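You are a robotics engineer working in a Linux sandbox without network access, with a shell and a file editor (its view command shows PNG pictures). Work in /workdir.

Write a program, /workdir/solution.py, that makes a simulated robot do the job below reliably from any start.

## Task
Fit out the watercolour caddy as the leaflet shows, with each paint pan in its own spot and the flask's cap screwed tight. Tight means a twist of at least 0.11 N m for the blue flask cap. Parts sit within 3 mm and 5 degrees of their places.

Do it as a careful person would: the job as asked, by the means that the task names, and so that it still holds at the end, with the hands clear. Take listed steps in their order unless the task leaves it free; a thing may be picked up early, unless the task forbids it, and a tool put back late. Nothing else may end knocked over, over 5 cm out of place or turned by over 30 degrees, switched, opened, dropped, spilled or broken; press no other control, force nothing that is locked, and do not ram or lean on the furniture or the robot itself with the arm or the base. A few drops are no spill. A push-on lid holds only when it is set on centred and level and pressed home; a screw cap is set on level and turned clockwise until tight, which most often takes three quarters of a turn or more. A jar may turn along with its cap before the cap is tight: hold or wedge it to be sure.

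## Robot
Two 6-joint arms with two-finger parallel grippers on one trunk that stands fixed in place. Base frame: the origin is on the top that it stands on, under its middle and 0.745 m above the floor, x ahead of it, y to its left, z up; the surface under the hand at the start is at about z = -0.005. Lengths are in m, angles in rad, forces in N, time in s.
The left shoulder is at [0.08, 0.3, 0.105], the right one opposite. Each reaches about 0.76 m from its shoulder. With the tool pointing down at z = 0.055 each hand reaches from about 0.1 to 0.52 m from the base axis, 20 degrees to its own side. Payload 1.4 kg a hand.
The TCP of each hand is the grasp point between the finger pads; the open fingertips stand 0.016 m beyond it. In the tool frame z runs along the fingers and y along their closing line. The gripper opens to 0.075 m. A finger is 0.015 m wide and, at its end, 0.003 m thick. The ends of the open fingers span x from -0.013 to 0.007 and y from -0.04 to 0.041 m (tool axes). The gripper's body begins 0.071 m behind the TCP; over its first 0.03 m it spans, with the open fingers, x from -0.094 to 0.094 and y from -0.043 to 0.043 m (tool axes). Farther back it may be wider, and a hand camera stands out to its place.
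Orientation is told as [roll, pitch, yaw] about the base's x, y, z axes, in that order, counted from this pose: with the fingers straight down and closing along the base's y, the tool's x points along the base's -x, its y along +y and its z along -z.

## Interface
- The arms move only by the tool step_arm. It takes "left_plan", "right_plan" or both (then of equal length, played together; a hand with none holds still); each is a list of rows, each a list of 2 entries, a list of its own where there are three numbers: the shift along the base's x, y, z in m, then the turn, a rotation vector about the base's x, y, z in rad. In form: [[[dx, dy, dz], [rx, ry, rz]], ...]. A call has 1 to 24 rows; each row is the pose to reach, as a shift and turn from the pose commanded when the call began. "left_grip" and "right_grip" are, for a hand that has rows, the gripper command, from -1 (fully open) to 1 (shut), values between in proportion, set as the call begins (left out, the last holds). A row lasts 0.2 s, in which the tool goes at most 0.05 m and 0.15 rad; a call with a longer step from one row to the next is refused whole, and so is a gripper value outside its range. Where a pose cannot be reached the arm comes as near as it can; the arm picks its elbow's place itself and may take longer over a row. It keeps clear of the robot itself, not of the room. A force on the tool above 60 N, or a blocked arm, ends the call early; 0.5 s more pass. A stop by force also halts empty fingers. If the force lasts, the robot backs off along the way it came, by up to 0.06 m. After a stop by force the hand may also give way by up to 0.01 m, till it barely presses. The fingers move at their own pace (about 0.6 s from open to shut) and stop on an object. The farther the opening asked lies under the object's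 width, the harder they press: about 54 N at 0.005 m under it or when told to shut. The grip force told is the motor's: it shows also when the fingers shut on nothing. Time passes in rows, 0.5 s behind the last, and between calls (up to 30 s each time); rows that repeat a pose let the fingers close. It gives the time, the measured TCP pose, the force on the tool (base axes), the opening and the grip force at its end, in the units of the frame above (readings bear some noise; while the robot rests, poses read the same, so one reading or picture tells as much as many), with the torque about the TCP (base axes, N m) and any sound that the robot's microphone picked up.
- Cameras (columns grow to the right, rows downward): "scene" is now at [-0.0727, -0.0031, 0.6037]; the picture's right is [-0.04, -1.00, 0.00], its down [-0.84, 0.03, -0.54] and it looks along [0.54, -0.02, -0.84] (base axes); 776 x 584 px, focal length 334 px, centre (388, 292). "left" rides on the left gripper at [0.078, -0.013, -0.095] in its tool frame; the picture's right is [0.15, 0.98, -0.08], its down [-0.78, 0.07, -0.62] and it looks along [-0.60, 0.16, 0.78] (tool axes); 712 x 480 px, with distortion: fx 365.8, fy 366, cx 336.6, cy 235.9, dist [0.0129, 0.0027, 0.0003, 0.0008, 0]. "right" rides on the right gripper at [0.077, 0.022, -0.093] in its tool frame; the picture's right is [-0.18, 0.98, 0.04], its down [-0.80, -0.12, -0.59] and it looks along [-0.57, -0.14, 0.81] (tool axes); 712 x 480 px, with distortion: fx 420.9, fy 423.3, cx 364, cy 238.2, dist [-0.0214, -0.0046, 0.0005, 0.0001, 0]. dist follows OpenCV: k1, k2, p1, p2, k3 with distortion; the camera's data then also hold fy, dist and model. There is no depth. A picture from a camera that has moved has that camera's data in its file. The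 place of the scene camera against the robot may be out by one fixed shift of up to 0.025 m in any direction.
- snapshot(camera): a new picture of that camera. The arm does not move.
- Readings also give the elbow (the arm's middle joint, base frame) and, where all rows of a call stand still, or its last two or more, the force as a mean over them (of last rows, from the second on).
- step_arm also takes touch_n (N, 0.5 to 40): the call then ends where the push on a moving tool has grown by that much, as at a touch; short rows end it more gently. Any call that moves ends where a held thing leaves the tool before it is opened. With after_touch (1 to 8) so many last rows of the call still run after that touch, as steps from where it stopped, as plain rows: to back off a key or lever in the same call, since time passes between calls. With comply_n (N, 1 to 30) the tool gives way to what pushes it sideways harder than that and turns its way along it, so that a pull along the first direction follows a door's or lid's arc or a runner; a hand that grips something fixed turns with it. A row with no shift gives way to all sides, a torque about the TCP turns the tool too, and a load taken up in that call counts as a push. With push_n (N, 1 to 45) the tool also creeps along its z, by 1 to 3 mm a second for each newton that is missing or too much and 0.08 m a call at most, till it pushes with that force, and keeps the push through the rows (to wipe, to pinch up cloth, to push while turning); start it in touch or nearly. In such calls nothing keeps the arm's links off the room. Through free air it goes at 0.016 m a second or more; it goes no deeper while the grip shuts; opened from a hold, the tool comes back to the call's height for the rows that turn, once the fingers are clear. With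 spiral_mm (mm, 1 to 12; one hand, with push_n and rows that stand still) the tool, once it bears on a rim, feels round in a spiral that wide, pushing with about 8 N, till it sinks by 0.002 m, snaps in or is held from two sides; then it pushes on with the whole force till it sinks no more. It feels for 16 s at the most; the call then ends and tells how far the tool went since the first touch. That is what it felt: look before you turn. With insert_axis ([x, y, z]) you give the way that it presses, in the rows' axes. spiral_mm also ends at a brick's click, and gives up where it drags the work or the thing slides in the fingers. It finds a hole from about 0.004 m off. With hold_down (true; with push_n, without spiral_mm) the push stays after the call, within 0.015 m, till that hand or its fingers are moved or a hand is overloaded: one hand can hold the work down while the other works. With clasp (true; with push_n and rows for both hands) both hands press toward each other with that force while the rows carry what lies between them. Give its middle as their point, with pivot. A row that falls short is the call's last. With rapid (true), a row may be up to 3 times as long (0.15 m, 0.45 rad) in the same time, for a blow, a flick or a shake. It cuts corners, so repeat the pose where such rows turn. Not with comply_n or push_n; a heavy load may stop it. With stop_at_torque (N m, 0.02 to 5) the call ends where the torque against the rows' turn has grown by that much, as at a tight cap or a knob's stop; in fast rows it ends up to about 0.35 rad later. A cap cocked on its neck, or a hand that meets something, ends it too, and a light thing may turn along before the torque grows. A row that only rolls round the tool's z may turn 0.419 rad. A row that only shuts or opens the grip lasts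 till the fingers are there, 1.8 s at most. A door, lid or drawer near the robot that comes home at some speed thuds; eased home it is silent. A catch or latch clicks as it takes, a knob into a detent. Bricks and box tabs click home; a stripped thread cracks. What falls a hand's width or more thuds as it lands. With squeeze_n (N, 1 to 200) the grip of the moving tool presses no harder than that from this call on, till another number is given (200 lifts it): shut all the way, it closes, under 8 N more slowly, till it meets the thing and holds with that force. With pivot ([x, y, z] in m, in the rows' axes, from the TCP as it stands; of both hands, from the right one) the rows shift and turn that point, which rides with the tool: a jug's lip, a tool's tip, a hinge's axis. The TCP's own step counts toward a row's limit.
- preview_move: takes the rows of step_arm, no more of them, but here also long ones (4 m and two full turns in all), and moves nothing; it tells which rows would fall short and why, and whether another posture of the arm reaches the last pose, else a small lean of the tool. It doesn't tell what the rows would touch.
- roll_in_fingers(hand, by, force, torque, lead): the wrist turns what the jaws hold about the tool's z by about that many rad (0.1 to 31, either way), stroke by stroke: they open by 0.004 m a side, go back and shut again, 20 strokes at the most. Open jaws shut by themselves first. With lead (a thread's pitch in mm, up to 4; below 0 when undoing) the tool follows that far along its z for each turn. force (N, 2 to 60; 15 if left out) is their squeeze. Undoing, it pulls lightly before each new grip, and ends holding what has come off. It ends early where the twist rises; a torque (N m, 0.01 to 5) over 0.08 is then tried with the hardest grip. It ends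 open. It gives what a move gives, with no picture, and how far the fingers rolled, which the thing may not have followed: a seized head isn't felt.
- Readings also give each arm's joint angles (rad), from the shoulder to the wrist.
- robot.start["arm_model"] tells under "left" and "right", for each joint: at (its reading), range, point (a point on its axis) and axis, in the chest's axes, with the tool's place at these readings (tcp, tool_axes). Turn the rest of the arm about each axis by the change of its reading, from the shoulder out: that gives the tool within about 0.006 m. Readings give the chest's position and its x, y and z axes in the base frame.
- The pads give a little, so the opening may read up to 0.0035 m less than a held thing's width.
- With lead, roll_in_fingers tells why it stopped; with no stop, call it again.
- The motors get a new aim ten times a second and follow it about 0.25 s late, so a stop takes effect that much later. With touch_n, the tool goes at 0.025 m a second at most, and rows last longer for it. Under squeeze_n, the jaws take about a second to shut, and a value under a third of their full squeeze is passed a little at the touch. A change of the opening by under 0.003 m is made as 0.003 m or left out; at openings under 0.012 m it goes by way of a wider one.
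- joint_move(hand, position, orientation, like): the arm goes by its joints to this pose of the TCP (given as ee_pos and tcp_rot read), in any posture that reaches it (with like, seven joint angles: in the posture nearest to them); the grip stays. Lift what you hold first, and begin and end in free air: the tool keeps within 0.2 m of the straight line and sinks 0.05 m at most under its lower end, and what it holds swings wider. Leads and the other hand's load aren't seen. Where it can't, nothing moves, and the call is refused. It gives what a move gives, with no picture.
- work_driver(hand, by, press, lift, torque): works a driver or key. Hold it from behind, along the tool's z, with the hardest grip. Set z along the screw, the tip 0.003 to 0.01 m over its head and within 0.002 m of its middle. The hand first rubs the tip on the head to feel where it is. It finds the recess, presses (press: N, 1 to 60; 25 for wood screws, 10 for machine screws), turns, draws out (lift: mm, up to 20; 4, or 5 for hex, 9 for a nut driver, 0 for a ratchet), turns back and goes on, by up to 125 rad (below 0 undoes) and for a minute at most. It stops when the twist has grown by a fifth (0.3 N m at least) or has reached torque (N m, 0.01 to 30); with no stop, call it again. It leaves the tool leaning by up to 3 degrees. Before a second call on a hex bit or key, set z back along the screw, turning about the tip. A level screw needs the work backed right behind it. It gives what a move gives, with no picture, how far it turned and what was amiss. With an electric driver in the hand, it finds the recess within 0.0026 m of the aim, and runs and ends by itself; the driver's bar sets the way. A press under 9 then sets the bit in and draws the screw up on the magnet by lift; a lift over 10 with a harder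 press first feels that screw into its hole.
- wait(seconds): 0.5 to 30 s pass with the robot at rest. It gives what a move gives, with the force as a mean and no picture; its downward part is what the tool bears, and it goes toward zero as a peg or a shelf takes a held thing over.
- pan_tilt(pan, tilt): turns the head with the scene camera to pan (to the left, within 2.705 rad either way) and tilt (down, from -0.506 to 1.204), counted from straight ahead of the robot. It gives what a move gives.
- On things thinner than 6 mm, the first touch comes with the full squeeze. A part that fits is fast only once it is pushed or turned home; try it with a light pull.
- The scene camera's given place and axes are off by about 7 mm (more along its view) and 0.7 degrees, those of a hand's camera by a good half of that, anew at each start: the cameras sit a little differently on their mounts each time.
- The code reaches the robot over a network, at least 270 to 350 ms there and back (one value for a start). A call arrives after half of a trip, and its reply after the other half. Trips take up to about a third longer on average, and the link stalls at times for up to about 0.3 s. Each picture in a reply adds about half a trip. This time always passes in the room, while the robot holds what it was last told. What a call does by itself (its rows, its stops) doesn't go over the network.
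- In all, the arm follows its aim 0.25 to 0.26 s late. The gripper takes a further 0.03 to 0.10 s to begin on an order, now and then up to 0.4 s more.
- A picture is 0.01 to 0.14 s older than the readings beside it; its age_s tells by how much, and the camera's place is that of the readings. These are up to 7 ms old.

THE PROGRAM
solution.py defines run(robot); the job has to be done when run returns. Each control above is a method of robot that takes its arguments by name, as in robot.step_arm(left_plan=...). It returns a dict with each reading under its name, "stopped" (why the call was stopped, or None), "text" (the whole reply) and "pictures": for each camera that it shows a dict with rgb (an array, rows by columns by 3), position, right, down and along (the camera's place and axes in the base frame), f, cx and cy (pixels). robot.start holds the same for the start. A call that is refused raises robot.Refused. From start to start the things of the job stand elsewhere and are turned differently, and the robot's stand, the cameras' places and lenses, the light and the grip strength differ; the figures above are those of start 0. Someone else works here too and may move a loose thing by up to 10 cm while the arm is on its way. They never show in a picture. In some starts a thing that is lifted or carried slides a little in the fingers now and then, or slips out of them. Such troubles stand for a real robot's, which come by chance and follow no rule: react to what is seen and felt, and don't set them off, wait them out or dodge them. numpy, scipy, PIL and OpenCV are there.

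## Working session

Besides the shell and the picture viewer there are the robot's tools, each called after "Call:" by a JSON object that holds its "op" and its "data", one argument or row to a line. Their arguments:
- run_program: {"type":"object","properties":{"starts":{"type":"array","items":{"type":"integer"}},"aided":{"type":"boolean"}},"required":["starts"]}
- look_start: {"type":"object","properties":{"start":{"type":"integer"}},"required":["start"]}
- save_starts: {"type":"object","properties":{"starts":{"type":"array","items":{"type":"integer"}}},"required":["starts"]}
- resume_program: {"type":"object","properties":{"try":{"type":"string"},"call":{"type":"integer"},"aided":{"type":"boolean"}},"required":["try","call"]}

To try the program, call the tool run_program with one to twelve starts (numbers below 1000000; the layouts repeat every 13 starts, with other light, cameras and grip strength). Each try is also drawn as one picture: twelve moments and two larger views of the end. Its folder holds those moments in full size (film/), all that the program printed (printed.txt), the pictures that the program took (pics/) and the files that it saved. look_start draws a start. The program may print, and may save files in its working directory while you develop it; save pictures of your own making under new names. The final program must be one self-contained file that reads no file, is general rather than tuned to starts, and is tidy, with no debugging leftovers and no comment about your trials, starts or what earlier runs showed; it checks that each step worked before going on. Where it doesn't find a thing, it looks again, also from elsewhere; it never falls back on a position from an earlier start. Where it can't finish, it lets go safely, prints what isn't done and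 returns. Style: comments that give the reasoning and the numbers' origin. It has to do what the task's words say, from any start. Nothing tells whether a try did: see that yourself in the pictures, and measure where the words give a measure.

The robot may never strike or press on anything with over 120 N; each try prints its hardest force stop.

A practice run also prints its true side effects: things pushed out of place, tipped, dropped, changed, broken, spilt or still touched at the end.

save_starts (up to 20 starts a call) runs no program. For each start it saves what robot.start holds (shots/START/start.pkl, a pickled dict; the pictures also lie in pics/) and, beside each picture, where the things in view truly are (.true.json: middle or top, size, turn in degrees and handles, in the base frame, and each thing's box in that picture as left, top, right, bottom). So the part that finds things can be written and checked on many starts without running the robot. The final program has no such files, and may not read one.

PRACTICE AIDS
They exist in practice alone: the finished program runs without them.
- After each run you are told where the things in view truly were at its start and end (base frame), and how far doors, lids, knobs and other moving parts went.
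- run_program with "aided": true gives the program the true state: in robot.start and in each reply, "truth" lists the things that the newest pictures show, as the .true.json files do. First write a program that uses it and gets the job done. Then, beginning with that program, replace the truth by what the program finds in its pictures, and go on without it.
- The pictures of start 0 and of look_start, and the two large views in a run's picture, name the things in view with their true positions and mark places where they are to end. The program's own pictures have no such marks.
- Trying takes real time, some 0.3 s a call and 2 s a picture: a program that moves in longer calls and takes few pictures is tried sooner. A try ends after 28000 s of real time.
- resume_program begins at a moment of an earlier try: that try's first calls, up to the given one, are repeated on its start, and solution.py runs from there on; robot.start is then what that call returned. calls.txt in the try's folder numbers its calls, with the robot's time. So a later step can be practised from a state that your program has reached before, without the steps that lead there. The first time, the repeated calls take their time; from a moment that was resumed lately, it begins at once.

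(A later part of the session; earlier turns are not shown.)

```bash
cd /workdir && cat src/c_view.py src/d_parts.py
```

```text
# ---------------------------------------------------------------- pictures

def orientation_field(image, valid, blur):
    """Edge direction as a doubled angle, of length near 1 on any clear edge, whatever its contrast.

    Clutter of mixed directions averages out in it. 0.03 per pixel in log colour is about three
    times the cameras' grain.
    """
    log = np.log(cv2.GaussianBlur(image, (0, 0), 0.7) + 25)
    gx, gy = cv2.Sobel(log, -1, 1, 0, scale=0.125), cv2.Sobel(log, -1, 0, 1, scale=0.125)
    xx, yy, xy = (cv2.transform(product, np.ones((1, 3))) for product in (gx * gx, gy * gy, gx * gy))
    weight = valid / (xx + yy + np.float32(0.03 ** 2))
    return cv2.GaussianBlur(cv2.merge([(xx - yy) * weight, 2 * xy * weight]), (0, 0), blur)


def doubled(normals):
    return np.stack([normals[..., 0] ** 2 - normals[..., 1] ** 2, 2 * normals[..., 0] * normals[..., 1]], -1)


class View:
    """One picture. `pose` is the camera's place in the world, as well as it is known."""

    def __init__(self, picture):
        self.image = cv2.GaussianBlur(np.asarray(picture['rgb'], np.float32), (0, 0), 0.6)
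        self.focal = np.array([picture['f'], picture.get('fy', picture['f'])], float)
        self.centre = np.array([picture['cx'], picture['cy']], float)
        self.dist = np.array(picture.get('dist', np.zeros(5)), float)
        self.pose = from_axes(picture['position'], [picture['right'], picture['down'], picture['along']])
        self.valid = np.zeros(self.image.shape[:2], np.uint8)
        self.valid[4:-4, 4:-4] = 1

    def pixels(self, points):
        """Pixels of points given in the camera's frame."""
        depth = np.maximum(points[..., 2], 1e-3)
        x, y = np.clip(points[..., 0] / depth, -3, 3), np.clip(points[..., 1] / depth, -3, 3)
        k1, k2, p1, p2, k3 = self.dist
        r2 = np.minimum(x * x + y * y, 2.0)
        gain = 1 + r2 * (k1 + r2 * (k2 + r2 * k3))
        return np.stack([x * gain + 2 * p1 * x * y + p2 * (r2 + 2 * x * x),
                         y * gain + p1 * (r2 + 2 * y * y) + 2 * p2 * x * y], -1) * self.focal + self.centre

    def project(self, points):
        return self.pixels(carry(inverse(self.pose), points))

    def shows(self, pixels):
        height, width = self.valid.shape
        index = np.rint(pixels).astype(int)
        return self.valid[index[..., 1].clip(0, height - 1), index[..., 0].clip(0, width - 1)] > 0

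    def colours(self, pixels):
        grid = np.asarray(pixels, np.float32)
        found = cv2.remap(self.image, grid.reshape(-1, grid.shape[-2], 2), None, cv2.INTER_LINEAR,
                          borderMode=cv2.BORDER_REPLICATE)
        return found.reshape(grid.shape[:-1] + (3,))

    def hide(self, pixels, margin):
        """Leave the convex hull of these pixels out of all measuring."""
        hull = cv2.convexHull(np.rint(pixels).astype(np.int32))
        cv2.fillConvexPoly(self.valid, hull, 0)
        if margin:
            cv2.polylines(self.valid, [hull], True, 0, 2 * margin)


class Trace:
    """The samples of an edge model that show in a view, with their pixels and normals."""

    def __init__(self, view, edges, pose, blockers=()):
        seen = moved(edges, inverse(view.pose) @ pose)
        points = seen[:, :3]
        front1, front2 = (seen[:, 6:9] * points).sum(1) < 0, (seen[:, 9:12] * points).sum(1) < 0
        facing = np.where(seen[:, 15] > 0, front1 != front2, front1 | front2)
        self.possible = max(1, facing.sum())
        keep = np.flatnonzero(facing & (points[:, 2] > 0.02) & view.shows(view.pixels(points)))
        for solid in blockers:
            keep = keep[~solid.hides(view.pose[:3, 3], carry(pose, edges[keep, :3]))]
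        seen, points = seen[keep], points[keep]
        self.index, self.points, self.pixels = keep, edges[keep, :3], view.pixels(points)
        tangent = view.pixels(points + 1e-4 * seen[:, 3:6]) - self.pixels
        self.tangent = tangent / (np.linalg.norm(tangent, axis=1, keepdims=True) + 1e-12)
        self.normal = self.tangent[:, ::-1] * [-1, 1]
        self.signed = np.abs(seen[:, 12:15]).sum(1) > 0
        darkward = view.pixels(points + 1e-4 * seen[:, 12:15]) - self.pixels
        self.normal[(darkward * self.normal).sum(1) < 0] *= -1

    def snap(self, view, reach):
        """Offset (pixels) and contrast of the likeliest picture edge within reach of each sample."""
        across = np.arange(-int(np.ceil(reach)) - 2, int(np.ceil(reach)) + 3)
        along = np.array([-2.25, -0.75, 0.75, 2.25])
        grid = (self.pixels[:, None, None] + along[:, None, None] * self.tangent[:, None, None]
                + across[:, None] * self.normal[:, None, None])
        profile = view.colours(grid).mean(1)
        slope = (profile[:, 2:] - profile[:, :-2]) / (profile.mean((1, 2), keepdims=True) + 25)
        response = np.where(self.signed[:, None], -slope.mean(2), np.sqrt((slope ** 2).mean(2)))
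        before, here, after = response[:, :-2], response[:, 1:-1], response[:, 2:]
        merit = (((here >= before) & (here > after)) * np.sqrt(np.maximum(here, 0))
                 * np.exp(-(across[2:-2] / reach) ** 2))
        best = np.arange(len(merit)), merit.argmax(1)
        fine = 0.5 * (before - after)[best] / np.minimum((before - 2 * here + after)[best], -1e-9)
        found = merit[best] > 0
        return np.where(found, across[2:-2][best[1]] + fine, 0), np.where(found, here[best], 0)


class Fit:
    """The pose at which an edge model lies best on a view, starting from an expected pose.

    `prior` is the expected pose's information matrix, in the model's axes. The result holds the
    pose, the share of the visible samples that met an edge (`quality`), the share of the model
    that is visible (`seen`), and what the picture alone tells about the pose (`information`).
    """

    def __init__(self, view, edges, expected, prior, blockers=(), start=None, reaches=(6, 4, 2.5, 2)):
        self.pose = expected if start is None else start
        self.quality, self.seen, self.count, self.information = 0.0, 0.0, 0, np.zeros((6, 6))
        to_camera = inverse(view.pose)
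        for reach in reaches:
            self.trace = trace = Trace(view, edges, self.pose, blockers)
            self.count, self.seen = len(trace.index), len(trace.index) / trace.possible
            if self.count < 6:
                self.quality = 0.0
                return
            offset, contrast = trace.snap(view, reach)
            targets = trace.pixels + offset[:, None] * trace.normal
            # An edge of 4 % contrast, just above the grain, counts half.
            clear = contrast ** 2 / (contrast ** 2 + 0.04 ** 2)
            for _ in range(2):
                in_camera = to_camera @ self.pose
                points = carry(in_camera, trace.points)
                miss = ((targets - view.pixels(points)) * trace.normal).sum(1)
                gain = trace.normal * view.focal / points[:, 2:]
                push = np.c_[gain, -(gain * points[:, :2]).sum(1) / points[:, 2]] @ in_camera[:3, :3]
                jacobian = np.c_[push, np.cross(trace.points, push)]
                weighted = jacobian.T * (clear / (1 + (miss / (0.3 * reach)) ** 2))
                self.information = weighted @ jacobian
                drift = untwist(inverse(expected) @ self.pose)
                step = np.linalg.solve(self.information + prior, weighted @ miss - prior @ drift)
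                self.pose = self.pose @ twist(step)
            self.miss, self.clear = miss - jacobian @ step, clear
            self.quality = float((clear * (np.abs(self.miss) < 1.0)).mean())


def likeliest(view, edges, poses, blur, count=1):
    """Those of the given poses at which most of a model's edges lie along the picture's edges."""
    field = orientation_field(view.image, view.valid, blur)
    edges = edges[::len(edges) // 150 + 1]
    scores = []
    for batch in np.array_split(inverse(view.pose) @ poses, len(poses) // 500 + 1):
        rotations = batch[:, :3, :3].transpose(0, 2, 1)
        points = edges[:, :3] @ rotations + batch[:, None, :3, 3]
        pixels = view.pixels(points)
        tangent = view.pixels(points + 1e-3 * edges[:, 3:6] @ rotations) - pixels
        wanted = -doubled(tangent / (np.linalg.norm(tangent, axis=2, keepdims=True) + 1e-12))
        scores.append((cv2.remap(field, pixels.astype(np.float32), None, cv2.INTER_NEAREST) * wanted).sum((1, 2)))
    return [poses[i] for i in np.argsort(-np.concatenate(scores))[:count]]


def offsets(shifts, turns):
    """All combinations of these shifts (mm) along and turns (degrees) about x, y and z, as poses."""
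    return np.array([twist(step) for step in grid(*shifts, *turns) * np.repeat((MM, DEG), 3)])


def search(view, edges, expected, prior, blockers, around):
    """The best fit from the expected pose and from the likeliest of the offsets around it."""
    starts, visible = [expected], edges[Trace(view, edges, expected, blockers).index]
    if len(visible) > 5:
        starts += likeliest(view, visible, expected @ around, 1.5, 3)
    return max((Fit(view, edges, expected, prior, blockers, start) for start in starts), key=lambda fit: fit.quality)


class Plan:
    """A view resampled as a map of the level plane at a given height."""

    def __init__(self, view, centre, half, height, cell):
        self.cell, self.height = cell, height
        self.corner = np.asarray(centre)[:2] - half
        xs, ys = (np.arange(0, 2 * h, cell) for h in np.ones(2) * half)
        grid = np.stack(np.broadcast_arrays(self.corner[0] + xs, self.corner[1] + ys[:, None], height), -1)
        pixels = view.project(grid)
        self.image, self.valid = view.colours(pixels), view.shows(pixels).astype(np.float32)
        self.field = cv2.split(orientation_field(self.image, self.valid, 1.0))

    def match(self, edges, yaws, count, apart, within=1.0):
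        """The best places (score, x, y, yaw) for a model's level edges, `within` of the map's middle."""
        radius = int(np.abs(edges[:, :2]).max() * 1.42 / self.cell) + 2
        best, best_yaw = np.full(self.valid.shape, -1.0), np.zeros(self.valid.shape)
        for yaw in yaws:
            turned = moved(edges, upright(NOWHERE, yaw))
            column, row = np.rint(turned[:, :2] / self.cell).astype(int).T + radius
            score = 0
            for channel, wanted in zip(self.field, doubled(np.c_[-turned[:, 4], turned[:, 3]]).T):
                kernel = np.zeros((2 * radius + 1,) * 2, np.float32)
                np.add.at(kernel, (row, column), wanted / len(edges))
                score = score + cv2.filter2D(channel, -1, kernel, borderType=cv2.BORDER_CONSTANT)
            best_yaw[score > best] = yaw
            best = np.maximum(best, score)
        rows, columns = np.indices(best.shape)
        best[np.hypot(rows - best.shape[0] / 2, columns - best.shape[1] / 2) * self.cell > within] = -1
        places = []
        for _ in range(count):
            row, column = np.unravel_index(best.argmax(), best.shape)
            places.append((best[row, column], *(self.corner + self.cell * np.array([column, row])),
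                           best_yaw[row, column]))
            cv2.circle(best, (int(column), int(row)), int(apart / self.cell), -1.0, -1)
        return places
# ---------------------------------------------------------------- the hand (mm, tool axes)
# Measured on the fingers' outlines in the hand cameras' pictures; `out` is the distance outward
# from a finger's inner face.

def finger_edges(opening):
    edges = []
    for side in (1, -1):
        at = lambda x, out, z: np.array([x, side * (opening / MM / 2 + out), z])
        inward = -side * Y
        edges += [edge(at(6.8, 3.2, 14), at(7.0, 7.1, -8.4), X, X, inward),
                  edge(at(7.0, 8.5, -13.4), at(7.1, 18.3, -37.1), X, X, inward),
                  edge(at(6.8, 1.0, 16), at(6.8, 1.9, 16), X, X, -Z, step=0.45),
                  edge(at(4.2, 0, 16), at(-3.8, 0, 16), inward, inward, -Z, step=2),
                  edge(at(-8.6, 0.1, 13.4), at(-49.7, 2.1, -35), inward, inward, -inward, step=5)]
    return scaled(np.vstack(edges), MM)


def finger_section(side, opening, z, count=2):
    """Points round a finger at height z of the tool."""
    heights = (-55, -40, -11, 16)
    xs = np.linspace(np.interp(z, heights, (-66, -54, -29.4, -6.4)), 7, count)
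    outs = np.interp(z, heights, (2, 2, 1, 0)), np.interp(z, heights, (24, 19.5, 7.6, 2.9))
    return np.array([(x, side * (opening / MM / 2 + out), z) for x in xs for out in outs]) * MM


def hide_hand(view, tool, opening):
    for side in (1, -1):
        for heights in ((16, -11), (-11, -40, -55)):
            view.hide(view.project(carry(tool, np.vstack([finger_section(side, opening, z) for z in heights]))), 4)
    rail = np.array([(x, y, z) for x in (-90, 22) for y in (-65, 65) for z in (-55, -80)]) * MM
    view.hide(view.project(carry(tool, rail)), 4)


@lru_cache(64)
def hand_points(opening):
    """Points on the fingers, on their rail and under the gripper's body and camera."""
    fingers = [finger_section(side, opening, z, 4 + (16 - z) // 7)
               for side in (1, -1) for z in (16, 11, 6, 0, -7, -15, -24, -34, -45)]
    rail = grid(np.linspace(-66, 22, 7), np.linspace(-60, 60, 9), [-55])
    body = grid(np.linspace(-94, 100, 12), np.linspace(-43, 43, 6), [-71])
    return np.vstack(fingers + [rail * MM, body * MM])


# ---------------------------------------------------------------- the things (mm at size 1)
# Measured by fitting edges in pictures from many sides. At one start all things are larger or
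# smaller by the same factor. A thing's origin is the middle of its foot. The caddy's x points away
# from the robot, its y to the left.

DECK = 20  # height of the caddy's top face
# Middle, size and depth of the caddy's pockets.
POCKETS = {'far rack': ((72.1, 44.9), (41.2, 161.3), 6), 'near rack': ((15.05, 44.9), (41.2, 161.3), 6),
           'dish': ((-45.95, 84.9), (41.3, 77.4), 6), 'eraser': ((-45.9, -5.2), (27.2, 41.0), 6),
           'flask': ((66.0, -95.3), (35.0, 35.0), 12), 'cup': ((-18.0, -95.25), None, 10)}
POCKET_EDGES = {name: rim((*centre, DECK), size, 5) if size else ring((*centre, DECK), 22.57, 'hollow')
                for name, (centre, size, _) in POCKETS.items()}
DECK_EDGES = np.vstack([edge(a, b, Z, Z, step=6) for a, b, _ in sides((0, 0, DECK), (210, 280), 2)])
CADDY_EDGES = np.vstack([DECK_EDGES, *POCKET_EDGES.values()])
# Middle and box of the caddy's body, its two brass cradles and the brush's two end stops.
CADDY_SOLIDS = [((0, 0), (210, 280, DECK)), ((-91, 50), (20, 8, DECK + 13)), ((-91, -30), (20, 8, DECK + 13)),
                ((-91, 94), (20, 3, DECK + 14)), ((-91, -94), (20, 3, DECK + 14))]
CELL_PITCH, CELL_DEPTH = 26.04, 7.0
BRUSH_PROFILE = [(-90, 0.8), (-80, 4.3), (-70, 5.9), (-62, 5.3), (-38, 5.7), (66, 5.9), (90, 2.7)]

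# What the leaflet shows: the pans of each rack from left to right, and the order of the steps.
PANS = {'far rack': ('yellow', 'orange', 'red', 'pink', 'purple', 'blue'),
        'near rack': ('teal', 'green', 'beige', 'brown', 'grey', 'black')}
STEPS = [*PANS, *(f'{colour} pan' for row in PANS.values() for colour in row),
         'flask', 'cap', 'eraser', 'dish', 'cup', 'brush']
# Where each part's foot belongs in the caddy. All lie along its axes, the brush's hairs to the right.
SEATS = {name: np.array([*centre, DECK - depth]) for name, (centre, _, depth) in POCKETS.items()}
SEATS.update({f'{colour} pan': SEATS[rack] + (0, (2.5 - cell) * CELL_PITCH, 16 - CELL_DEPTH)
              for rack, row in PANS.items() for cell, colour in enumerate(row)})
SEATS.update(cap=SEATS['flask'] + 52 * Z, brush=np.array([-91, 0, DECK + 4.0]))


def part_edges(name):
    """A part's edge model, and the height of those of its edges that it is searched by."""
    if name == 'rack':
        cells = [rim((0, (cell - 2.5) * CELL_PITCH, 15.5), (33, 21.8), 4) for cell in range(6)]
        return np.vstack([block((39.6, 160), 15.5, 4)] + cells), 15.5
    if name == 'pan':
        return np.vstack([block((32, 21), 14.7, 2.7), rim((0, 0, 15), (29.6, 18.5), 2.7)]), 15
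    if name == 'eraser':
        return block((24.3, 39), 17.4, 2.7), 17.4
    if name == 'dish':
        return np.vstack([block((40, 76), 17.4, 2.7)] + [ring((0, y, 17.3), 15.5, 'hollow') for y in (-18, 18)]), 17.4
    if name == 'cap':
        return np.vstack([ring(16.4 * Z, 12.6, 'top'), ring(NOWHERE, 12.9, 'foot'),
                          mantle([(2, 12.75), (14, 12.75)])]), 16.4
    if name == 'cup':
        # Its shiny wall mirrors the board and hardly shows against it, so it has few samples.
        return np.vstack([ring(37.7 * Z, 21.9, 'top', 40), ring(37.7 * Z, 18.8, 'hollow', 48),
                          ring(NOWHERE, 21, 'foot', 16), mantle([(8, 21.9), (35, 21.9)], step=4.5)]), 37.7
    if name == 'flask':
        # Its shoulder is rounded, so the near edges show farther inward than the far ones.
        corners = [mantle([(14, 2.5), (48, 2.5)], turn(Z * first) @ (14.1, 14.1, 0), first, np.pi / 2, 4)
                   for first in np.arange(4) * np.pi / 2]
        far = [edge(a, b, Z, out, rounded=True, step=2.2) for a, b, out in sides(50.1 * Z, (32.5, 32.5), 2.5)]
        near = [edge(a, b, out, out, -Z, step=2.2) for a, b, out in sides(50.1 * Z, (31, 31), 2.5)]
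        foot = [edge(a, b, out, out, step=5) for a, b, out in sides(NOWHERE, (32, 32), 2.5)]
        neck = [ring(63.9 * Z, 4.9, 'top', 20), mantle([(57, 5.95), (62, 5.95)], step=2)]
        return np.vstack(corners + far + near + foot + neck), 50.1
    bands = [ring(height * Z, radius, 'foot', 20) for height, radius in ((-62, 5.3), (-38.5, 5.7), (90, 2.7))]
    return moved(np.vstack([mantle(BRUSH_PROFILE)] + bands), frame(6 * Z, turn(-X * np.pi / 2))), 6


class Kind:
    """A sort of part, in metres at this start's size."""

    # Box, degrees after which it looks the same (0 if round), depth of its seat, and height of
    # the fingertips over its foot: they must stay above the seat's rim.
    TABLE = {'rack': ((40, 160, 16), 180, 6, 8.0), 'pan': ((32, 21, 15.5), 180, CELL_DEPTH, 8.0),
             'flask': ((34, 34, 51), 90, 12, 30), 'cap': ((26, 26, 17), 0, 12, 5.0),
             'eraser': ((26, 40, 18), 180, 6, 8.5), 'dish': ((40, 76, 18), 180, 6, 8.5),
             'cup': ((44, 44, 38), 0, 10, 18), 'brush': ((12, 180, 12), 360, 9, 0.5)}

    def __init__(self, name, unit):
        box, period, depth, tips = self.TABLE[name]
        self.name, self.unit, self.count = name, unit, sum(step.split()[-1] == name for step in STEPS)
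        self.box, self.period, self.depth, self.tips = np.array(box) * unit, period * DEG, depth * unit, tips * unit
        edges, level = part_edges(name)
        flat = (np.abs(edges[:, 2] - level) < 0.9) & (np.abs(edges[:, 5]) < 0.1)
        self.edges, self.outline, self.level = scaled(edges, unit), scaled(edges[flat], unit), level * unit

    def solids(self, pose):
        neck = [Solid(pose, np.array([13, 13, 64]) * self.unit, True)] if self.name == 'flask' else []
        return [Solid(pose, self.box, not self.period)] + neck

    def twins(self, pose):
        """All poses in which the part looks as it does in this one."""
        return [pose @ upright(NOWHERE, yaw) for yaw in np.arange(0, 6.28, self.period or 15 * DEG)]

    def sole(self):
        """Points spread over its foot."""
        points = grid(*(np.linspace(-side / 2, side / 2, int(side / 0.008) + 2) for side in self.box[:2]), [0])
        return points if self.period else points[np.linalg.norm(points, axis=1) < 0.55 * self.box[0]]
```

```bash
cd /workdir && cat src/e_arm.py src/f_calib.py
```

```text
# ---------------------------------------------------------------- one arm
# The world frame is nearly the base frame, but with z = 0 on the board and tied to the caddy as
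# first seen. Each arm learns its own errors against that frame. Paths are lists of joint angles.

JOINTS = [0, 1, 3, 4, 5, 6]  # the third of the seven readings is a dummy
# A joint rests this far behind its command (measured; each arm then adapts it), and the link this
# much farther behind the motor.
FRICTION = np.array([5.0, 11.5, 10.0, 11.0, 9.5, 7.0]) / 1000
BACKLASH = np.array([2.3, 0.6, 0.0, 1.4, 1.8, 1.0]) / 1000
# An arm's errors, typical value and spread: shift of the base (3), offsets of the joints (6),
# their sag per metre of the hand's lever (6), and shift of the TCP on the hand (3).
TYPICAL_ERRORS = np.r_[np.zeros(9), 0, 0.015, 0.04, 0.1, 0.02, 0, np.zeros(3)]
ERROR_SPREAD = np.r_[[0.02] * 3, 0.03, 0.02, 0.025, [0.045] * 3, 1e-4, 0.015, 0.03, 0.03, 0.03, 1e-4, [0.0015] * 3]
HAND_CENTRE = np.array([-35, 0, -85]) * MM
HAND_CORNERS = np.array([(x, side * y, z) for x, y, z in ((100, 20, -95), (22, 65, -55), (-94, 65, -55))
                         for side in (-1, 0, 1)]) * MM
FULL_OPENING = 75 * MM
TIP = 16 * MM  # from the TCP to the fingertips
DOWN = np.diag([-1.0, 1.0, -1.0])


def pointing(position, yaw, lean=0.0, side=0.0):
    """Tool pose with the fingers down, the camera facing along `yaw`, leant ahead and sideways."""
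    return frame(position, turn(Z * yaw) @ turn(-Y * lean) @ turn(X * side) @ DOWN)


class Arm:
    def __init__(self, robot, side):
        self.robot, self.side = robot, side
        model, chest = robot.start['arm_model'][side], np.array(robot.start['chest position'])
        self.rest = np.array(model['at'])[JOINTS]
        # The margin to the joints' ends leaves room for the friction's lead.
        self.low, self.high = (np.array(model['range'])[JOINTS] + (0.03, -0.03)).T
        self.points, axes = np.array(model['point'])[JOINTS] + chest, np.array(model['axis'])[JOINTS]
        self.axes = axes / np.linalg.norm(axes, axis=1, keepdims=True)
        self.rest_tool = from_axes(chest + model['tcp'], model['tool_axes'])
        self.screws = np.zeros((6, 4, 4))
        self.screws[:, :3, :3] = np.cross(np.eye(3), self.axes[:, None])
        self.screws[:, :3, 3] = np.cross(self.points, self.axes)
        self.errors, self.friction = TYPICAL_ERRORS.copy(), FRICTION.copy()
        self.sample_view = View(robot.start['pictures'][side])
        self.mount = inverse(self.rest_tool) @ self.sample_view.pose
        hide_hand(self.sample_view, self.rest_tool, FULL_OPENING)
        self.sense = np.zeros(6)  # the way each joint last moved, from -1 to 1
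        self.aim, self.aim_known = self.rest_tool, False  # the command that rows are counted from
        self.read(robot.start)

    def read(self, reply):
        self.motors = np.array(reply[self.side + '_joint angles'])[JOINTS]
        self.q = self.motors - BACKLASH * self.sense
        self.opening = reply[self.side + '_opening']
        self.force, self.moment = np.array(reply[self.side + '_wrist_force']), np.array(reply[self.side + '_moment'])

    def chain(self, q):
        """Tool pose and Jacobian as the robot itself reckons them."""
        angles = (q - self.rest)[:, None, None]
        links = np.eye(4) + np.sin(angles) * self.screws + (1 - np.cos(angles)) * (self.screws @ self.screws)
        for i in range(1, 6):
            links[i] = links[i - 1] @ links[i]
        tool = links[5] @ self.rest_tool
        axes = np.einsum('ijk,ik->ij', links[:, :3, :3], self.axes)
        points = np.einsum('ijk,ik->ij', links[:, :3, :3], self.points) + links[:, :3, 3]
        return tool, np.vstack([np.cross(axes, tool[:3, 3] - points).T, axes.T])

    def true_chain(self, q):
        """Tool pose and Jacobian in the world, with the arm's errors taken into account."""
        shift, offsets, sags, tcp = np.split(self.errors, [3, 9, 15])
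        tool, jacobian = self.chain(q + offsets)
        centre = tool[:3, :3] @ HAND_CENTRE
        sag = jacobian @ (-sags * (jacobian[2] + jacobian[3] * centre[1] - jacobian[4] * centre[0]))
        return nudged(tool, shift + sag[:3] + tool[:3, :3] @ tcp, sag[3:]), jacobian

    def tool(self, q=None):
        return self.true_chain(self.q if q is None else q)[0]

    def base(self):
        return (self.points[0] + self.errors[:3]) * (1, 1, 0)

    def bearing(self, position):
        offset = position - self.base()
        return np.arctan2(offset[1], offset[0])

    def leeway(self, q):
        """How far a posture is from the joints' ends, or, at 0.1 m to the radian, from the arm's own foot.

        The robot lets no part of the hand come within about 0.07 m of the foot's axis.
        """
        corners = carry(self.tool(q), HAND_CORNERS) - self.base()
        return min((q - self.low).min(), (self.high - q).min(), (np.hypot(*corners.T[:2]).min() - 0.07) / 0.1)

    def solve(self, pose, near=None):
        """Joint angles for a tool pose, or None."""
        if near is None:
            bearing = self.bearing(carry(pose, HAND_CENTRE))
            near = np.array([-bearing, 0.4, 1.6, 1.1, np.pi / 2, wrapped(yaw_of(pose @ frame(rotation=DOWN)) - bearing)])
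        q = np.array(near, float)
        for _ in range(15):
            tool, jacobian = self.true_chain(q)
            miss = difference(tool, pose)
            if np.abs(miss).max() < 3e-5:
                return q if self.leeway(q) > 0 else None
            step = np.linalg.solve(jacobian.T @ jacobian + 1e-6 * np.eye(6), jacobian.T @ miss)
            q += step * min(1, 0.5 / np.abs(step).max())
        return None

    def raised(self, q, rise):
        """Joint angles with the TCP that much higher, the tool leaning as little as the reach needs."""
        pose = nudged(self.tool(q), Z * max(rise, 0))
        return least_squares(lambda angles: difference(self.tool(angles), pose) * (50, 50, 50, 1, 1, 1),
                             np.clip(q, self.low, self.high), bounds=(self.low, self.high), max_nfev=12).x

    def through(self, poses):
        """Joint angles for a row of poses that begins near the present one."""
        path = [self.q]
        for pose in poses:
            path.append(self.solve(pose, path[-1]))
            if path[-1] is None:
                raise Trouble(f'the {self.side} arm cannot reach there')
        return path[1:]

    def rows(self, corners, stride=0.04, ease=True):
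        """Rows from the present angles through the corners, ending gently so that no joint overshoots."""
        corners = np.array([self.q] + list(corners))
        lengths = [0.0]
        for a, b in zip(corners, corners[1:]):
            motion = self.chain((a + b) / 2)[1] @ (b - a)
            # A row may hold 0.05 m or 0.15 rad, hence the third.
            lengths.append(max(np.linalg.norm(motion[:3]), np.linalg.norm(motion[3:]) / 3, 1e-6))
        along = np.cumsum(lengths)
        marks = [0.0]
        while marks[-1] < along[-1]:
            left = along[-1] - marks[-1]
            step = min(stride, 0.012 + marks[-1], 0.002 + 0.6 * left) if ease else stride
            marks.append(min(marks[-1] + step, along[along > marks[-1]][0]))
        return np.array([np.interp(marks[1:], along, joint) for joint in corners.T]).T

    def send(self, poses, opening=None, **options):
        if opening is not None:
            options[self.side + '_grip'] = float(np.clip(1 - 2 * opening / FULL_OPENING, -1, 1))
        plan = [difference(self.aim, pose).reshape(2, 3).tolist() for pose in poses]
        reply = self.robot.step_arm(**{self.side + '_plan': plan}, **options)
        self.read(reply)
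        self.aim = poses[-1]
        if reply['stopped'] or 'out of reach' in reply['text']:
            note('STOP', self.side, reply['stopped'])  #dbg
            self.aim, self.aim_known = self.chain(self.motors)[0], False
            raise Trouble(f"the {self.side} arm was stopped: {reply['stopped'] or 'out of reach'}")

    def grip(self, opening, **options):
        self.send([self.aim], opening, **options)
        note('grip', self.side, 'w %.1f' % (self.opening * 1e3), self.force, self.moment)  #dbg

    def play(self, rows, free=True, **options):
        """Play rows of joint angles, leading each joint by its friction.

        After a move through free air the rest of the error corrects the command and the friction.
        """
        poses, before, last = [], self.q, self.aim
        for q in rows:
            self.sense = np.clip(self.sense + (q - before) / 0.0015, -1, 1)
            pose = self.chain(q + self.sense * (self.friction + BACKLASH))[0]
            step = difference(last, pose)
            parts = int(max(np.linalg.norm(step[:3]) / 0.048, np.linalg.norm(step[3:]) / 0.145)) + 1
            poses += [blend(last, pose, (part + 1) / parts) for part in range(parts)]
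            before, last = q, pose
        start = self.q
        for chunk in np.array_split(poses, (len(poses) + 23) // 24):
            self.send(chunk, **options)
        miss = self.q - before
        note('play', self.side, len(poses), free, (miss * 1e3).round(1), (difference(self.tool(before), self.tool()) * 1e3).round(1), self.force, 'w %.1f' % (self.opening * 1e3))  #dbg
        store('play', self.side, start, np.array(rows), self.q, self.sense, free, self.force, self.moment, self.friction, self.aim, [self.chain(self.q)[0]])  #dbg
        if free:
            # A joint that was hardly driven may rest anywhere within its friction, which tells nothing.
            driven = (np.abs(self.sense) == 1) & (np.abs(before - start) > 0.03)
            beyond = miss - np.clip(miss, -2 * self.friction, 2 * self.friction)
            miss = np.where(driven, miss - beyond, 0)
            shift = self.chain(self.q)[1] @ (beyond + miss * (0.25 if self.aim_known else 1.0))
            self.aim = nudged(self.aim, shift[:3], shift[3:])
            if self.aim_known:
                self.friction = np.clip(self.friction - 0.1 * miss * self.sense, 0.5 * FRICTION, 1.6 * FRICTION)
            self.aim_known = True

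    def move(self, corners, stride=0.04, **options):
        self.play(list(self.rows(corners, stride)) + [corners[-1]], **options)

    def settle(self, pose, **options):
        """Go to a nearby pose, and again until the joints' friction leaves less than 0.8 mm."""
        for _ in range(3):
            self.move(self.through([pose]), 0.02, **options)
            miss = difference(pose, self.tool())
            if np.linalg.norm(miss[:3] * (1, 1, 0.5)) < 0.8 * MM and np.linalg.norm(miss[3:]) < 0.8 * DEG:
                break

    def would_see(self, q, points):
        """Which of the points the camera would show past the open fingers."""
        in_camera = carry(inverse(self.tool(q) @ self.mount), points)
        return self.sample_view.shows(self.sample_view.pixels(in_camera)) & (in_camera[:, 2] > 0)

    def snapshot(self):
        view = View(self.robot.snapshot(camera=self.side)['pictures'][self.side])
        view.pose = self.tool() @ self.mount
        return view

    def look(self):
        view = self.snapshot()
        view.side = self.side
        hide_hand(view, self.tool(), self.opening)
        store('view', self.side, TAG[0], view.pose, self.tool(), self.opening, self.robot.truth, packed())  #dbg
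        return view
# ---------------------------------------------------------------- calibration

def spot_caddy(view):
    """Pose and size of the caddy in a picture of the scene camera, or None."""
    plan = Plan(view, (0.33, 0.0), np.array([0.33, 0.6]), DECK * MM, 3 * MM)
    places = [plan.match(scaled(CADDY_EDGES, size * MM), np.arange(-42, 43, 3) * DEG, 1, 0)[0] + (size,)
              for size in np.arange(0.9, 1.13, 0.05)]
    _, x, y, yaw, size = max(places)
    fit = Fit(view, scaled(CADDY_EDGES, size * MM), upright((x, y, 0), yaw), trust((10, 10, 5), (0.7, 0.7, 3)),
              reaches=(3, 2, 2))
    note('caddy in scene', np.round(max(places), 3), fit.quality, fit.seen)  #dbg
    return (upright(fit.pose[:3, 3] * (1, 1, 0), yaw_of(fit.pose)), size) if fit.quality > 0.4 else None


# Roll, lean, sideways lean, height and greatest reach of the calibration views. They differ enough
# for each joint's error to show by itself; the fingers stay above the tallest part.
STANCES = [(0.2, 0.5, 0.0, 0.15, 0.27), (0.7, 0.1, 0.2, 0.11, 0.42), (1.6, -0.2, 0.0, 0.12, 0.45),
           (1.5, 0.25, -0.25, 0.11, 0.32), (0.4, 0.3, -0.2, 0.11, 0.45), (0.0, 0.1, 0.2, 0.13, 0.36),
           (-0.5, 0.3, 0.2, 0.11, 0.27), (-0.9, 0.0, -0.2, 0.11, 0.42), (-1.6, -0.2, 0.0, 0.12, 0.45),
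           (-1.5, 0.25, 0.25, 0.13, 0.34)]


def calibration_postures(arm, caddy):
    """For each stance, the joint angles from which most of the caddy shows."""
    marks = carry(caddy, CADDY_EDGES[::5, :3] * MM)
    postures = []
    for roll, lean, side, height, reach in STANCES:
        choices = []
        for radius, bearing in grid(np.arange(reach, 0.17, -0.03), arm.bearing(caddy[:3, 3]) + np.arange(-0.6, 0.61, 0.1)):
            position = arm.base() + turn(Z * bearing) @ (radius, 0, height)
            q = arm.solve(pointing(position, bearing + roll, lean, side))
            if q is not None and -0.16 < carry(inverse(caddy), position)[0] < 0.09:
                choices.append((arm.would_see(q, marks).mean() + radius, q))
        if choices:
            postures.append(max(choices, key=lambda choice: choice[0])[1])
    return postures


def find_mount(arm, views):
    """Where the camera sits on the hand. In the mean of the views only the fingers stay sharp."""
    mean = copy(views[0])
    mean.image, mean.pose = sum(view.image for view in views) / len(views), arm.mount
    edges = finger_edges(arm.opening)
    # The mount is told to about 4 mm and 0.3 degrees.
    shifts = grid(np.arange(-12, 12.1), np.arange(-12, 12.1), np.arange(-12, 12.1, 3)) @ arm.mount[:3, :3].T
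    start = likeliest(mean, edges, np.array([frame(shift * MM) for shift in shifts]), 2.0)[0]
    fit = Fit(mean, edges, np.eye(4), trust(5, 0.25), start=start, reaches=(6, 5, 4, 3, 2, 2))
    note('mount', arm.side, (untwist(fit.pose) * 1e3).round(1), fit.quality)  #dbg
    if fit.quality < 0.6:
        raise Trouble(f'the {arm.side} camera does not show the fingers')
    return inverse(fit.pose) @ arm.mount


def find_caddy(view, edges, expected, blockers=()):
    """Fit the caddy in a hand's view that may be aimed wrongly by up to 10 degrees."""
    swings = grid(np.arange(-10, 10.1, 0.8), np.arange(-10, 10.1, 0.8), np.arange(-6, 6.1, 2)) * DEG
    in_camera = inverse(view.pose) @ expected
    poses = np.array([view.pose @ frame(rotation=turn(swing)) @ in_camera for swing in swings])
    fits = [Fit(view, edges, expected, trust(30, 6), blockers, start, (10, 8, 5, 3, 2, 2))
            for start in likeliest(view, edges, poses, 3.0, 4)]
    return max(fits, key=lambda fit: fit.quality * fit.count)


def fit_errors(sightings, caddy):
    """Set the arms' errors from sightings (arm, angles, fit, camera pose) of the caddy.

    Returns by what factor the caddy is larger than fitted (and so was farther away), and how many
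    standard deviations each sighting is off.
    """
    arms = list(dict.fromkeys(sighting[0] for sighting in sightings))
    rows = []
    for arm, q, fit, camera in sightings:
        seen = inverse(camera) @ fit.pose
        # Beside the fit's own error, the arm's model leaves 0.6 mm and 0.2 degrees at the tool.
        in_tool = arm.mount @ seen
        spread = np.array([untwist(inverse(in_tool) @ twist(step) @ in_tool)
                           for step in np.diag([0.6 * MM] * 3 + [0.2 * DEG] * 3)])
        covariance = spread.T @ spread + 2 * np.linalg.inv(fit.information + trust(30, 6))
        rows.append((arm, q, seen, np.linalg.inv(np.linalg.cholesky(covariance))))

    def misses(unknowns):
        for arm, own in zip(arms, unknowns[1:].reshape(len(arms), -1)):
            arm.errors = TYPICAL_ERRORS + own * ERROR_SPREAD
        growth = 1 + 0.05 * unknowns[0]
        return np.array([weight @ untwist(inverse(frame(seen[:3, 3] * growth, seen[:3, :3]))
                                          @ inverse(arm.tool(q) @ arm.mount) @ caddy)
                         for arm, q, seen, weight in rows])

    unknowns, trusted = np.zeros(1 + len(arms) * len(ERROR_SPREAD)), np.ones((len(rows), 1))
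    for _ in range(3):
        unknowns = least_squares(lambda u: np.r_[(misses(u) * trusted).ravel(), u], unknowns, max_nfev=3).x
        wrong = np.sqrt((misses(unknowns) ** 2).mean(1, keepdims=True))
        trusted = 1 / (1 + (wrong / 3) ** 2)
    note('calib', wrong.ravel().round(1), [(arm.errors * 1e3).round(0) for arm in arms])  #dbg
    return 1 + 0.05 * unknowns[0], wrong.ravel()


def sight_caddy(arm, caddy, size):
    """Look at the caddy from all stances and return the good sightings.

    A first round finds it by a wide search wherever that is unmistakable; with the errors that
    follow from those, the second round knows where to expect it in every picture.
    """
    views = []
    for q in calibration_postures(arm, caddy):
        arm.move([q])
        views.append((arm.q, arm.snapshot()))
    arm.mount = find_mount(arm, [view for _, view in views])
    edges, growth = scaled(CADDY_EDGES, size * MM), 1.0
    for first_round in (True, False):
        sightings = []
        for q, view in views:
            view.pose = arm.tool(q) @ arm.mount
            hide_hand(view, arm.tool(q), arm.opening)
            expected = frame(view.pose[:3, 3] + (caddy[:3, 3] - view.pose[:3, 3]) / growth, caddy[:3, :3])
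            fit = (find_caddy(view, edges, expected) if first_round
                   else Fit(view, edges, expected, trust(30, 6), reaches=(10, 8, 5, 3, 2, 2)))
            note('sight', arm.side, fit.quality, fit.seen, (difference(expected, fit.pose) * 1e3).round(0))  #dbg
            if fit.quality > 0.65 and fit.seen > 0.15:
                sightings.append((arm, q, fit, view.pose))
        if len(sightings) < (1 if first_round else 5):
            raise Trouble(f'the {arm.side} camera did not see the caddy well enough')
        growth = fit_errors(sightings, caddy)[0]
    return sightings
```

```bash
cd /workdir && cat src/g_find.py src/h_plan.py
```

```text
# ---------------------------------------------------------------- finding parts

# How well a calibrated arm knows the pose of a standing part: searched for, or seen before.
STANDING = trust((15, 15, 2), (0.7, 0.7, 20))
KNOWN = trust((4, 4, 2), (0.7, 0.7, 3))
NEARBY = offsets((np.arange(-9, 9.1, 1.5), np.arange(-9, 9.1, 1.5), 0), (0, 0, (-3, -1.5, 0, 1.5, 3)))
# Red, green and blue of each paint as a share of the pan's white shell, seen without glare.
PAINTS = {'yellow': (1.1, 1.0, 0.26), 'orange': (1.06, 0.63, 0.26), 'red': (0.91, 0.33, 0.28),
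          'pink': (0.99, 0.64, 0.86), 'purple': (0.54, 0.34, 0.79), 'blue': (0.28, 0.4, 0.86),
          'teal': (0.27, 0.74, 0.8), 'green': (0.37, 0.67, 0.34), 'beige': (0.96, 0.82, 0.5),
          'brown': (0.56, 0.38, 0.3), 'grey': (0.59, 0.67, 0.76), 'black': (0.3, 0.3, 0.31)}
# How a part's top differs from what is round it (the brush's handle from its ferrule), as weights
# on log red, green and blue; and about half of the least difference that was measured.
COLOUR_MARKS = {'rack': ((-1, -1, -1), 0.7), 'cup': ((-1, -1, -1), 0.6), 'cap': ((-1, 0, 1), 0.2),
                'eraser': ((1, -1, 0), 0.04), 'brush': ((1, -1, 0), 0.15)}


def candidates(view, kind, centre, half, count, yaws=None):
    """Rough poses at which a part's outline lies on picture edges, near `centre` and at its height."""
    cell = (2.5 if kind.box.max() > 0.1 else 1.5) * MM
    if yaws is None:
        # Between two yaws the ends move by about two cells.
        yaws = np.arange(0, min(kind.period, np.pi) or 1e-3, 4 * cell / kind.box[:2].max())
    plan = Plan(view, centre, half + kind.box[:2].max() * 0.6, centre[2] + kind.level, cell)
    poses = [upright((x, y, centre[2]), yaw) for score, x, y, yaw in plan.match(kind.outline, yaws, count, 12 * MM, half)
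             if score > 0.22]
    if kind.period > np.pi:
        poses = [pose @ upright(Y * shift * MM, yaw) for pose in poses for yaw in (0, np.pi) for shift in (-4, 0, 4)]
    return poses


def colour_at(view, points):
    """Median log colour at those of the points that show."""
    pixels = view.project(points)
    pixels = pixels[view.shows(pixels)]
    return np.log(np.median(view.colours(pixels), 0) + 10) if len(pixels) else np.full(3, np.nan)


def colour_fits(view, kind, pose):
    if kind.name not in COLOUR_MARKS:
        return True
    own = kind.sole() * 0.8 + Z * kind.level
    other = ring(NOWHERE, 1, 'foot')[:, :3] * (0.7 * kind.box + 12 * MM)
    if kind.name == 'brush':
        own, other = (grid([0], np.linspace(*span, 9), [6]) * kind.unit for span in ((-33, 20), (-58, -43)))
    weights, least = COLOUR_MARKS[kind.name]
    return (colour_at(view, carry(pose, own)) - colour_at(view, carry(pose, other))) @ weights > least


def merit(view, kind, fit):
    """How sure one picture makes it that the part is at the fitted pose, from 0 to 1."""
    return fit.quality * min(1, 0.3 + fit.seen) * (1 if colour_fits(view, kind, fit.pose) else 0.7)


def same_place(kind, a, b, shift, angle):
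    turned = abs(wrapped(yaw_of(a) - yaw_of(b), kind.period)) if kind.period else 0
    return np.linalg.norm(a[:2, 3] - b[:2, 3]) < shift and turned < angle


class Thing:
    """A part, by what is known of it."""

    def __init__(self, kind, pose):
        self.kind, self.pose, self.name, self.seated, self.colours = kind, pose, kind.name, False, []

    def solids(self):
        return self.kind.solids(self.pose)

    def sample_colour(self, view, fit):
        if self.kind.name == 'pan' and fit.quality > 0.6 and fit.seen > 0.7:
            paint = colour_at(view, carry(fit.pose, self.kind.sole() * 0.65 + Z * self.kind.level))
            shell = view.project(carry(fit.pose, rim(14.7 * Z, (30.9, 19.9), 1.5)[:, :3] * self.kind.unit))
            white = np.log(np.percentile(view.colours(shell), 80, axis=0) + 10)
            self.colours.append((view.side, paint, white))


class Workplace:
    """The map: where the caddy and the parts are."""

    def __init__(self, caddy, size):
        self.caddy = self.board = caddy
        self.unit = size * MM
        self.kinds = {name: Kind(name, self.unit) for name in Kind.TABLE}
        self.things, self.area = [], None

    def seat(self, name):
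        return self.caddy @ frame(SEATS[name] * self.unit)

    def caddy_solids(self):
        return [Solid(self.caddy @ frame(np.r_[centre, 0] * self.unit), np.array(size) * self.unit)
                for centre, size in CADDY_SOLIDS]

    def part_solids(self, *without):
        return [solid for thing in self.things if thing not in without for solid in thing.solids()]

    def solids_near(self, pose, reach, *without):
        return [solid for solid in self.caddy_solids() + self.part_solids(*without)
                if solid.distance(pose[None, :3, 3])[0] < reach]

    def outline_area(self):
        """Note the part of the board that things stand on."""
        corners = grid((-105, 105), (-140, 140), [0]) * self.unit
        points = [carry(self.caddy, corners)] + [carry(thing.pose, thing.kind.sole()) for thing in self.things]
        self.area = cv2.convexHull(np.vstack(points)[:, :2].astype(np.float32))

    def missing(self):
        return [kind for kind in self.kinds.values() if sum(thing.kind is kind for thing in self.things) < kind.count]

    def guesses(self, view):
        """(merit, kind, pose) of whatever looks like one of the missing parts in a view."""
        # The fingers leave the picture free round the point 70 mm ahead of the camera's foot.
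        ahead = view.pose[:3, 2] * (1, 1, 0)
        centre = view.pose[:3, 3] * (1, 1, 0) + 0.07 * ahead / np.linalg.norm(ahead)
        for kind in self.missing():
            # The brush lies on a rest.
            level = Z * (5 * MM if kind.name == 'brush' else 0)
            for pose in candidates(view, kind, centre + level, 0.15, 9 if kind.name == 'pan' else 3):
                fit = Fit(view, kind.edges, pose, STANDING)
                yield merit(view, kind, fit), kind, fit.pose

    def identify(self, views, guesses):
        """Enter those guesses in the map that hold in several views and take up free room."""
        tried = []
        for worth, kind, pose in sorted(guesses, key=lambda guess: -guess[0]):
            if worth < 0.5 or any(thing.kind is kind and same_place(kind, thing.pose, pose, 5 * MM, 8 * DEG)
                                  for _, thing in tried):
                continue
            thing, merits = Thing(kind, pose), [0.4, 0.4]
            for view in views:
                if view.shows(view.project(carry(pose, kind.outline[:, :3]))).mean() > 0.4:
                    fit = Fit(view, kind.edges, pose, KNOWN, reaches=(8, 5, 3, 2))
                    merits.append(merit(view, kind, fit))
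                    thing.sample_colour(view, fit)
            thing.merits = np.sort(merits[2:])[::-1]  #dbg
            tried.append((np.sort(merits)[-3:].mean(), thing))
        for worth, thing in sorted(tried, key=lambda entry: -entry[0]):
            core = carry(thing.pose, thing.kind.sole() * 0.8 + Z * 5 * MM)
            free = clearance(core, self.caddy_solids() + self.part_solids()) > -2 * MM
            if worth > 0.5 and free: note('guess', thing.name, worth, thing.merits[:6], 'free' * bool(free), 'TAKEN' * bool(free and worth > .58 and thing.kind in self.missing()), (carry(inverse(self.board), thing.pose[:3, 3]) * 1e3).round(1), round(yaw_of(thing.pose) / DEG))  #dbg
            if free and worth > 0.58 and thing.kind in self.missing():
                self.things.append(thing)
        self.name_pans()

    def name_pans(self):
        """Share out the colours among the loose pans. Glare only adds white, so a pan's darkest view counts."""
        pans = [thing for thing in self.things if thing.colours]
        loose = [pan for pan in pans if not pan.seated]
        names = [name for name in PAINTS if not any(pan.seated and pan.name == f'{name} pan' for pan in pans)]
        white = lambda camera: np.median([shell for pan in pans for side, _, shell in pan.colours if side == camera], 0)
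        costs = np.zeros((len(loose), len(names)))
        for row, pan in zip(costs, loose):
            colour = min((np.exp(paint - white(side)) for side, paint, _ in pan.colours), key=min)
            miss = colour - [PAINTS[name] for name in names]
            # Shade changes the brightness more than the hue, so brightness counts half.
            row[:] = ((miss - 0.5 * miss.mean(1, keepdims=True)) ** 2).sum(1)
        for row, column in zip(*linear_sum_assignment(costs)):
            loose[row].name = f'{names[column]} pan'

    def track(self, view, thing):
        """Correct a loose part's pose from a close view. Returns the fit."""
        fit = search(view, thing.kind.edges, thing.pose, KNOWN, self.part_solids(thing), NEARBY)
        note('track', thing.name, fit.quality, fit.seen, (difference(thing.pose, fit.pose) * 1e3).round(1))  #dbg
        if fit.quality > 0.5 and fit.seen > 0.3:
            thing.pose = upright(fit.pose[:3, 3], yaw_of(fit.pose))
            thing.sample_colour(view, fit)
        return fit

    def track_caddy(self, view):
        """The caddy's pose as this view shows it, by its own edges and those of the parts in it."""
        seated = [thing for thing in self.things if thing.seated]
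        empty = [edges for name, edges in POCKET_EDGES.items() if all(thing.name != name for thing in seated)]
        models = [(None, scaled(np.vstack([DECK_EDGES] + empty), self.unit))]
        for thing in seated:
            above_rim = thing.kind.edges[:, 2] > thing.kind.depth + MM
            models.append((thing, moved(thing.kind.edges[above_rim], inverse(self.caddy) @ thing.pose)))
        edges = np.vstack([model[Trace(view, model, self.caddy, self.part_solids(owner)).index] for owner, model in models])
        fit = search(view, edges, self.caddy, trust((5, 5, 2.5), (0.8, 0.8, 3)), (), NEARBY)
        note('caddy', fit.quality, fit.count, (difference(self.caddy, fit.pose) * 1e3).round(1))  #dbg
        if fit.quality < 0.45 or fit.count < 30:
            raise Trouble('the caddy is not where it was')
        self.move_caddy(upright(fit.pose[:3, 3] * (1, 1, 0), yaw_of(fit.pose)))
        return fit.pose

    def move_caddy(self, pose):
        for thing in self.things:
            if thing.seated:
                thing.pose = pose @ inverse(self.caddy) @ thing.pose
        self.caddy = pose
# ---------------------------------------------------------------- choosing how to take and set a part

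# `tool` is the tool's pose in the part's frame, `width` what lies between the fingers.
Grip = namedtuple('Grip', 'tool width cost')
# An arm holding a part at `pose`; `gap` is how far each open finger stands off the part there.
Stance = namedtuple('Stance', 'cost arm grip pose gap')
HOVER = 28 * MM  # the hand comes and goes straight over this height at least
TAKING_GAPS, LEAVING_GAPS = np.array([6, 4.5, 3, 2]) * MM, np.array([4, 2.5]) * MM


def by_cost(options):
    return sorted(filter(None, options), key=lambda option: option[0])


def grips(kind):
    """Ways to hold a part across two opposite sides. A tool that leans about that line reaches elsewhere."""
    for quarter in range(round(kind.period / (90 * DEG)) or 1):
        width = kind.box[1 - quarter % 2]
        for lean in (0, 0.25, -0.25, 0.5, -0.5) if width < FULL_OPENING - 12 * MM else ():
            # The fingertips are 7 mm wide to either side; the lower corner keeps its height.
            tips = pointing(Z * (kind.tips + 7 * MM * abs(np.sin(lean))), quarter * 90 * DEG, lean)
            yield Grip(tips @ frame(-TIP * Z), width, 10 * lean ** 2)


def stance(arm, kind, poses, grip, solids, gaps):
    """The cheapest stance at any of the poses, or None. Room of 3 mm or a leeway of 0.06 rad cost 1 each."""
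    options = []
    for pose in poses if np.linalg.norm(poses[0][:3, 3] - arm.base()) < 0.6 else ():
        tool = pose @ grip.tool
        q = arm.solve(tool)
        above = None if q is None else arm.solve(nudged(tool, HOVER * Z), q)
        if above is not None:
            # What the part stands in or on is always close under the fingertips; 5 mm higher it is not.
            room, gap = max((min(gap, clearance(carry(tool, hand_points(grip.width + 2 * gap)) + 5 * MM * Z, solids)), gap)
                            for gap in gaps)
            leeway = min(arm.leeway(q), arm.leeway(above))
            if room > 0.8 * MM:
                options.append(Stance(grip.cost + (3 * MM / room) ** 2 + 0.06 / leeway, arm, grip, pose, gap))
    return min(options, key=lambda option: option.cost, default=None)


class Planner:
    """Plans the way of one part on the present map."""

    def __init__(self, workplace, arms, thing):
        self.map, self.arms, self.thing, self.kind = workplace, arms, thing, thing.kind

    def stance(self, arm, pose, grip, gaps, like=None):
        """The best stance for the part at this pose; with `like`, turned much as in that one."""
        poses = [twin for twin in self.kind.twins(pose) if like is None or abs(yaw_of(inverse(like) @ twin)) < 20 * DEG]
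        return poses and stance(arm, self.kind, poses, grip, self.map.solids_near(pose, 0.12, self.thing), gaps)

    def free_places(self):
        """Poses with 20 mm of free board all round, first those that both arms reach best.

        They lie among the places where things first stood, for only there is surely board.
        """
        spots = [spot for spot in grid(np.arange(0.1, 0.5, 0.02), np.arange(-0.5, 0.5, 0.02), [0])
                 if cv2.pointPolygonTest(self.map.area, tuple(spot[:2]), True) > 0.02]
        solids = self.map.caddy_solids() + self.map.part_solids(self.thing)
        for spot in sorted(spots, key=lambda spot: max(np.linalg.norm(spot - arm.base()) for arm in self.arms)):
            for yaw in np.arange(0, self.kind.period or 1e-3, 15 * DEG) if clearance(spot[None], solids) > 0.02 else ():
                sole = carry(upright(spot, yaw), self.kind.sole())
                if clearance(sole, solids) > 0.02 and all(cv2.pointPolygonTest(self.map.area, tuple(point[:2]), False) > 0
                                                          for point in sole[[0, -1]]):
                    yield upright(spot, yaw)

    def stopover(self, arm, grip, onward=None):
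        """A stance to put the part down on the board, where the stance `onward` can take over."""
        options = []
        for pose in self.free_places():
            put = self.stance(arm, pose, grip, LEAVING_GAPS)
            take = put and (self.stance(onward.arm, pose, onward.grip, TAKING_GAPS) if onward else put)
            if take:
                options.append((put.cost + take.cost, put))
            if len(options) == 12:
                break
        return by_cost(options)[0][1] if options else None

    def route(self, seat):
        """Stances to take the part and to set it, and whether the second is the seat or a stopover."""
        takes, sets, direct = [], [], []
        for arm in self.arms:
            for grip in grips(self.kind):
                takes.append(self.stance(arm, self.thing.pose, grip, TAKING_GAPS))
                sets.append(self.stance(arm, seat, grip, LEAVING_GAPS))
                if takes[-1] and sets[-1]:
                    direct.append((takes[-1].cost + sets[-1].cost, takes[-1], sets[-1], True))
        # A stopover allows another arm and another grip at the seat, for the price of handling twice.
        relayed = [(take.cost + put.cost + 2.5, take, put, False) for take in by_cost(takes)[:2] for put in by_cost(sets)[:2]]
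        for _, take, put, final in by_cost(direct + relayed):
            put = put if final else self.stopover(take.arm, take.grip, put)
            if put:
                return take, put, final
        raise Trouble(f'no arm can take the {self.thing.name} to its seat')
```

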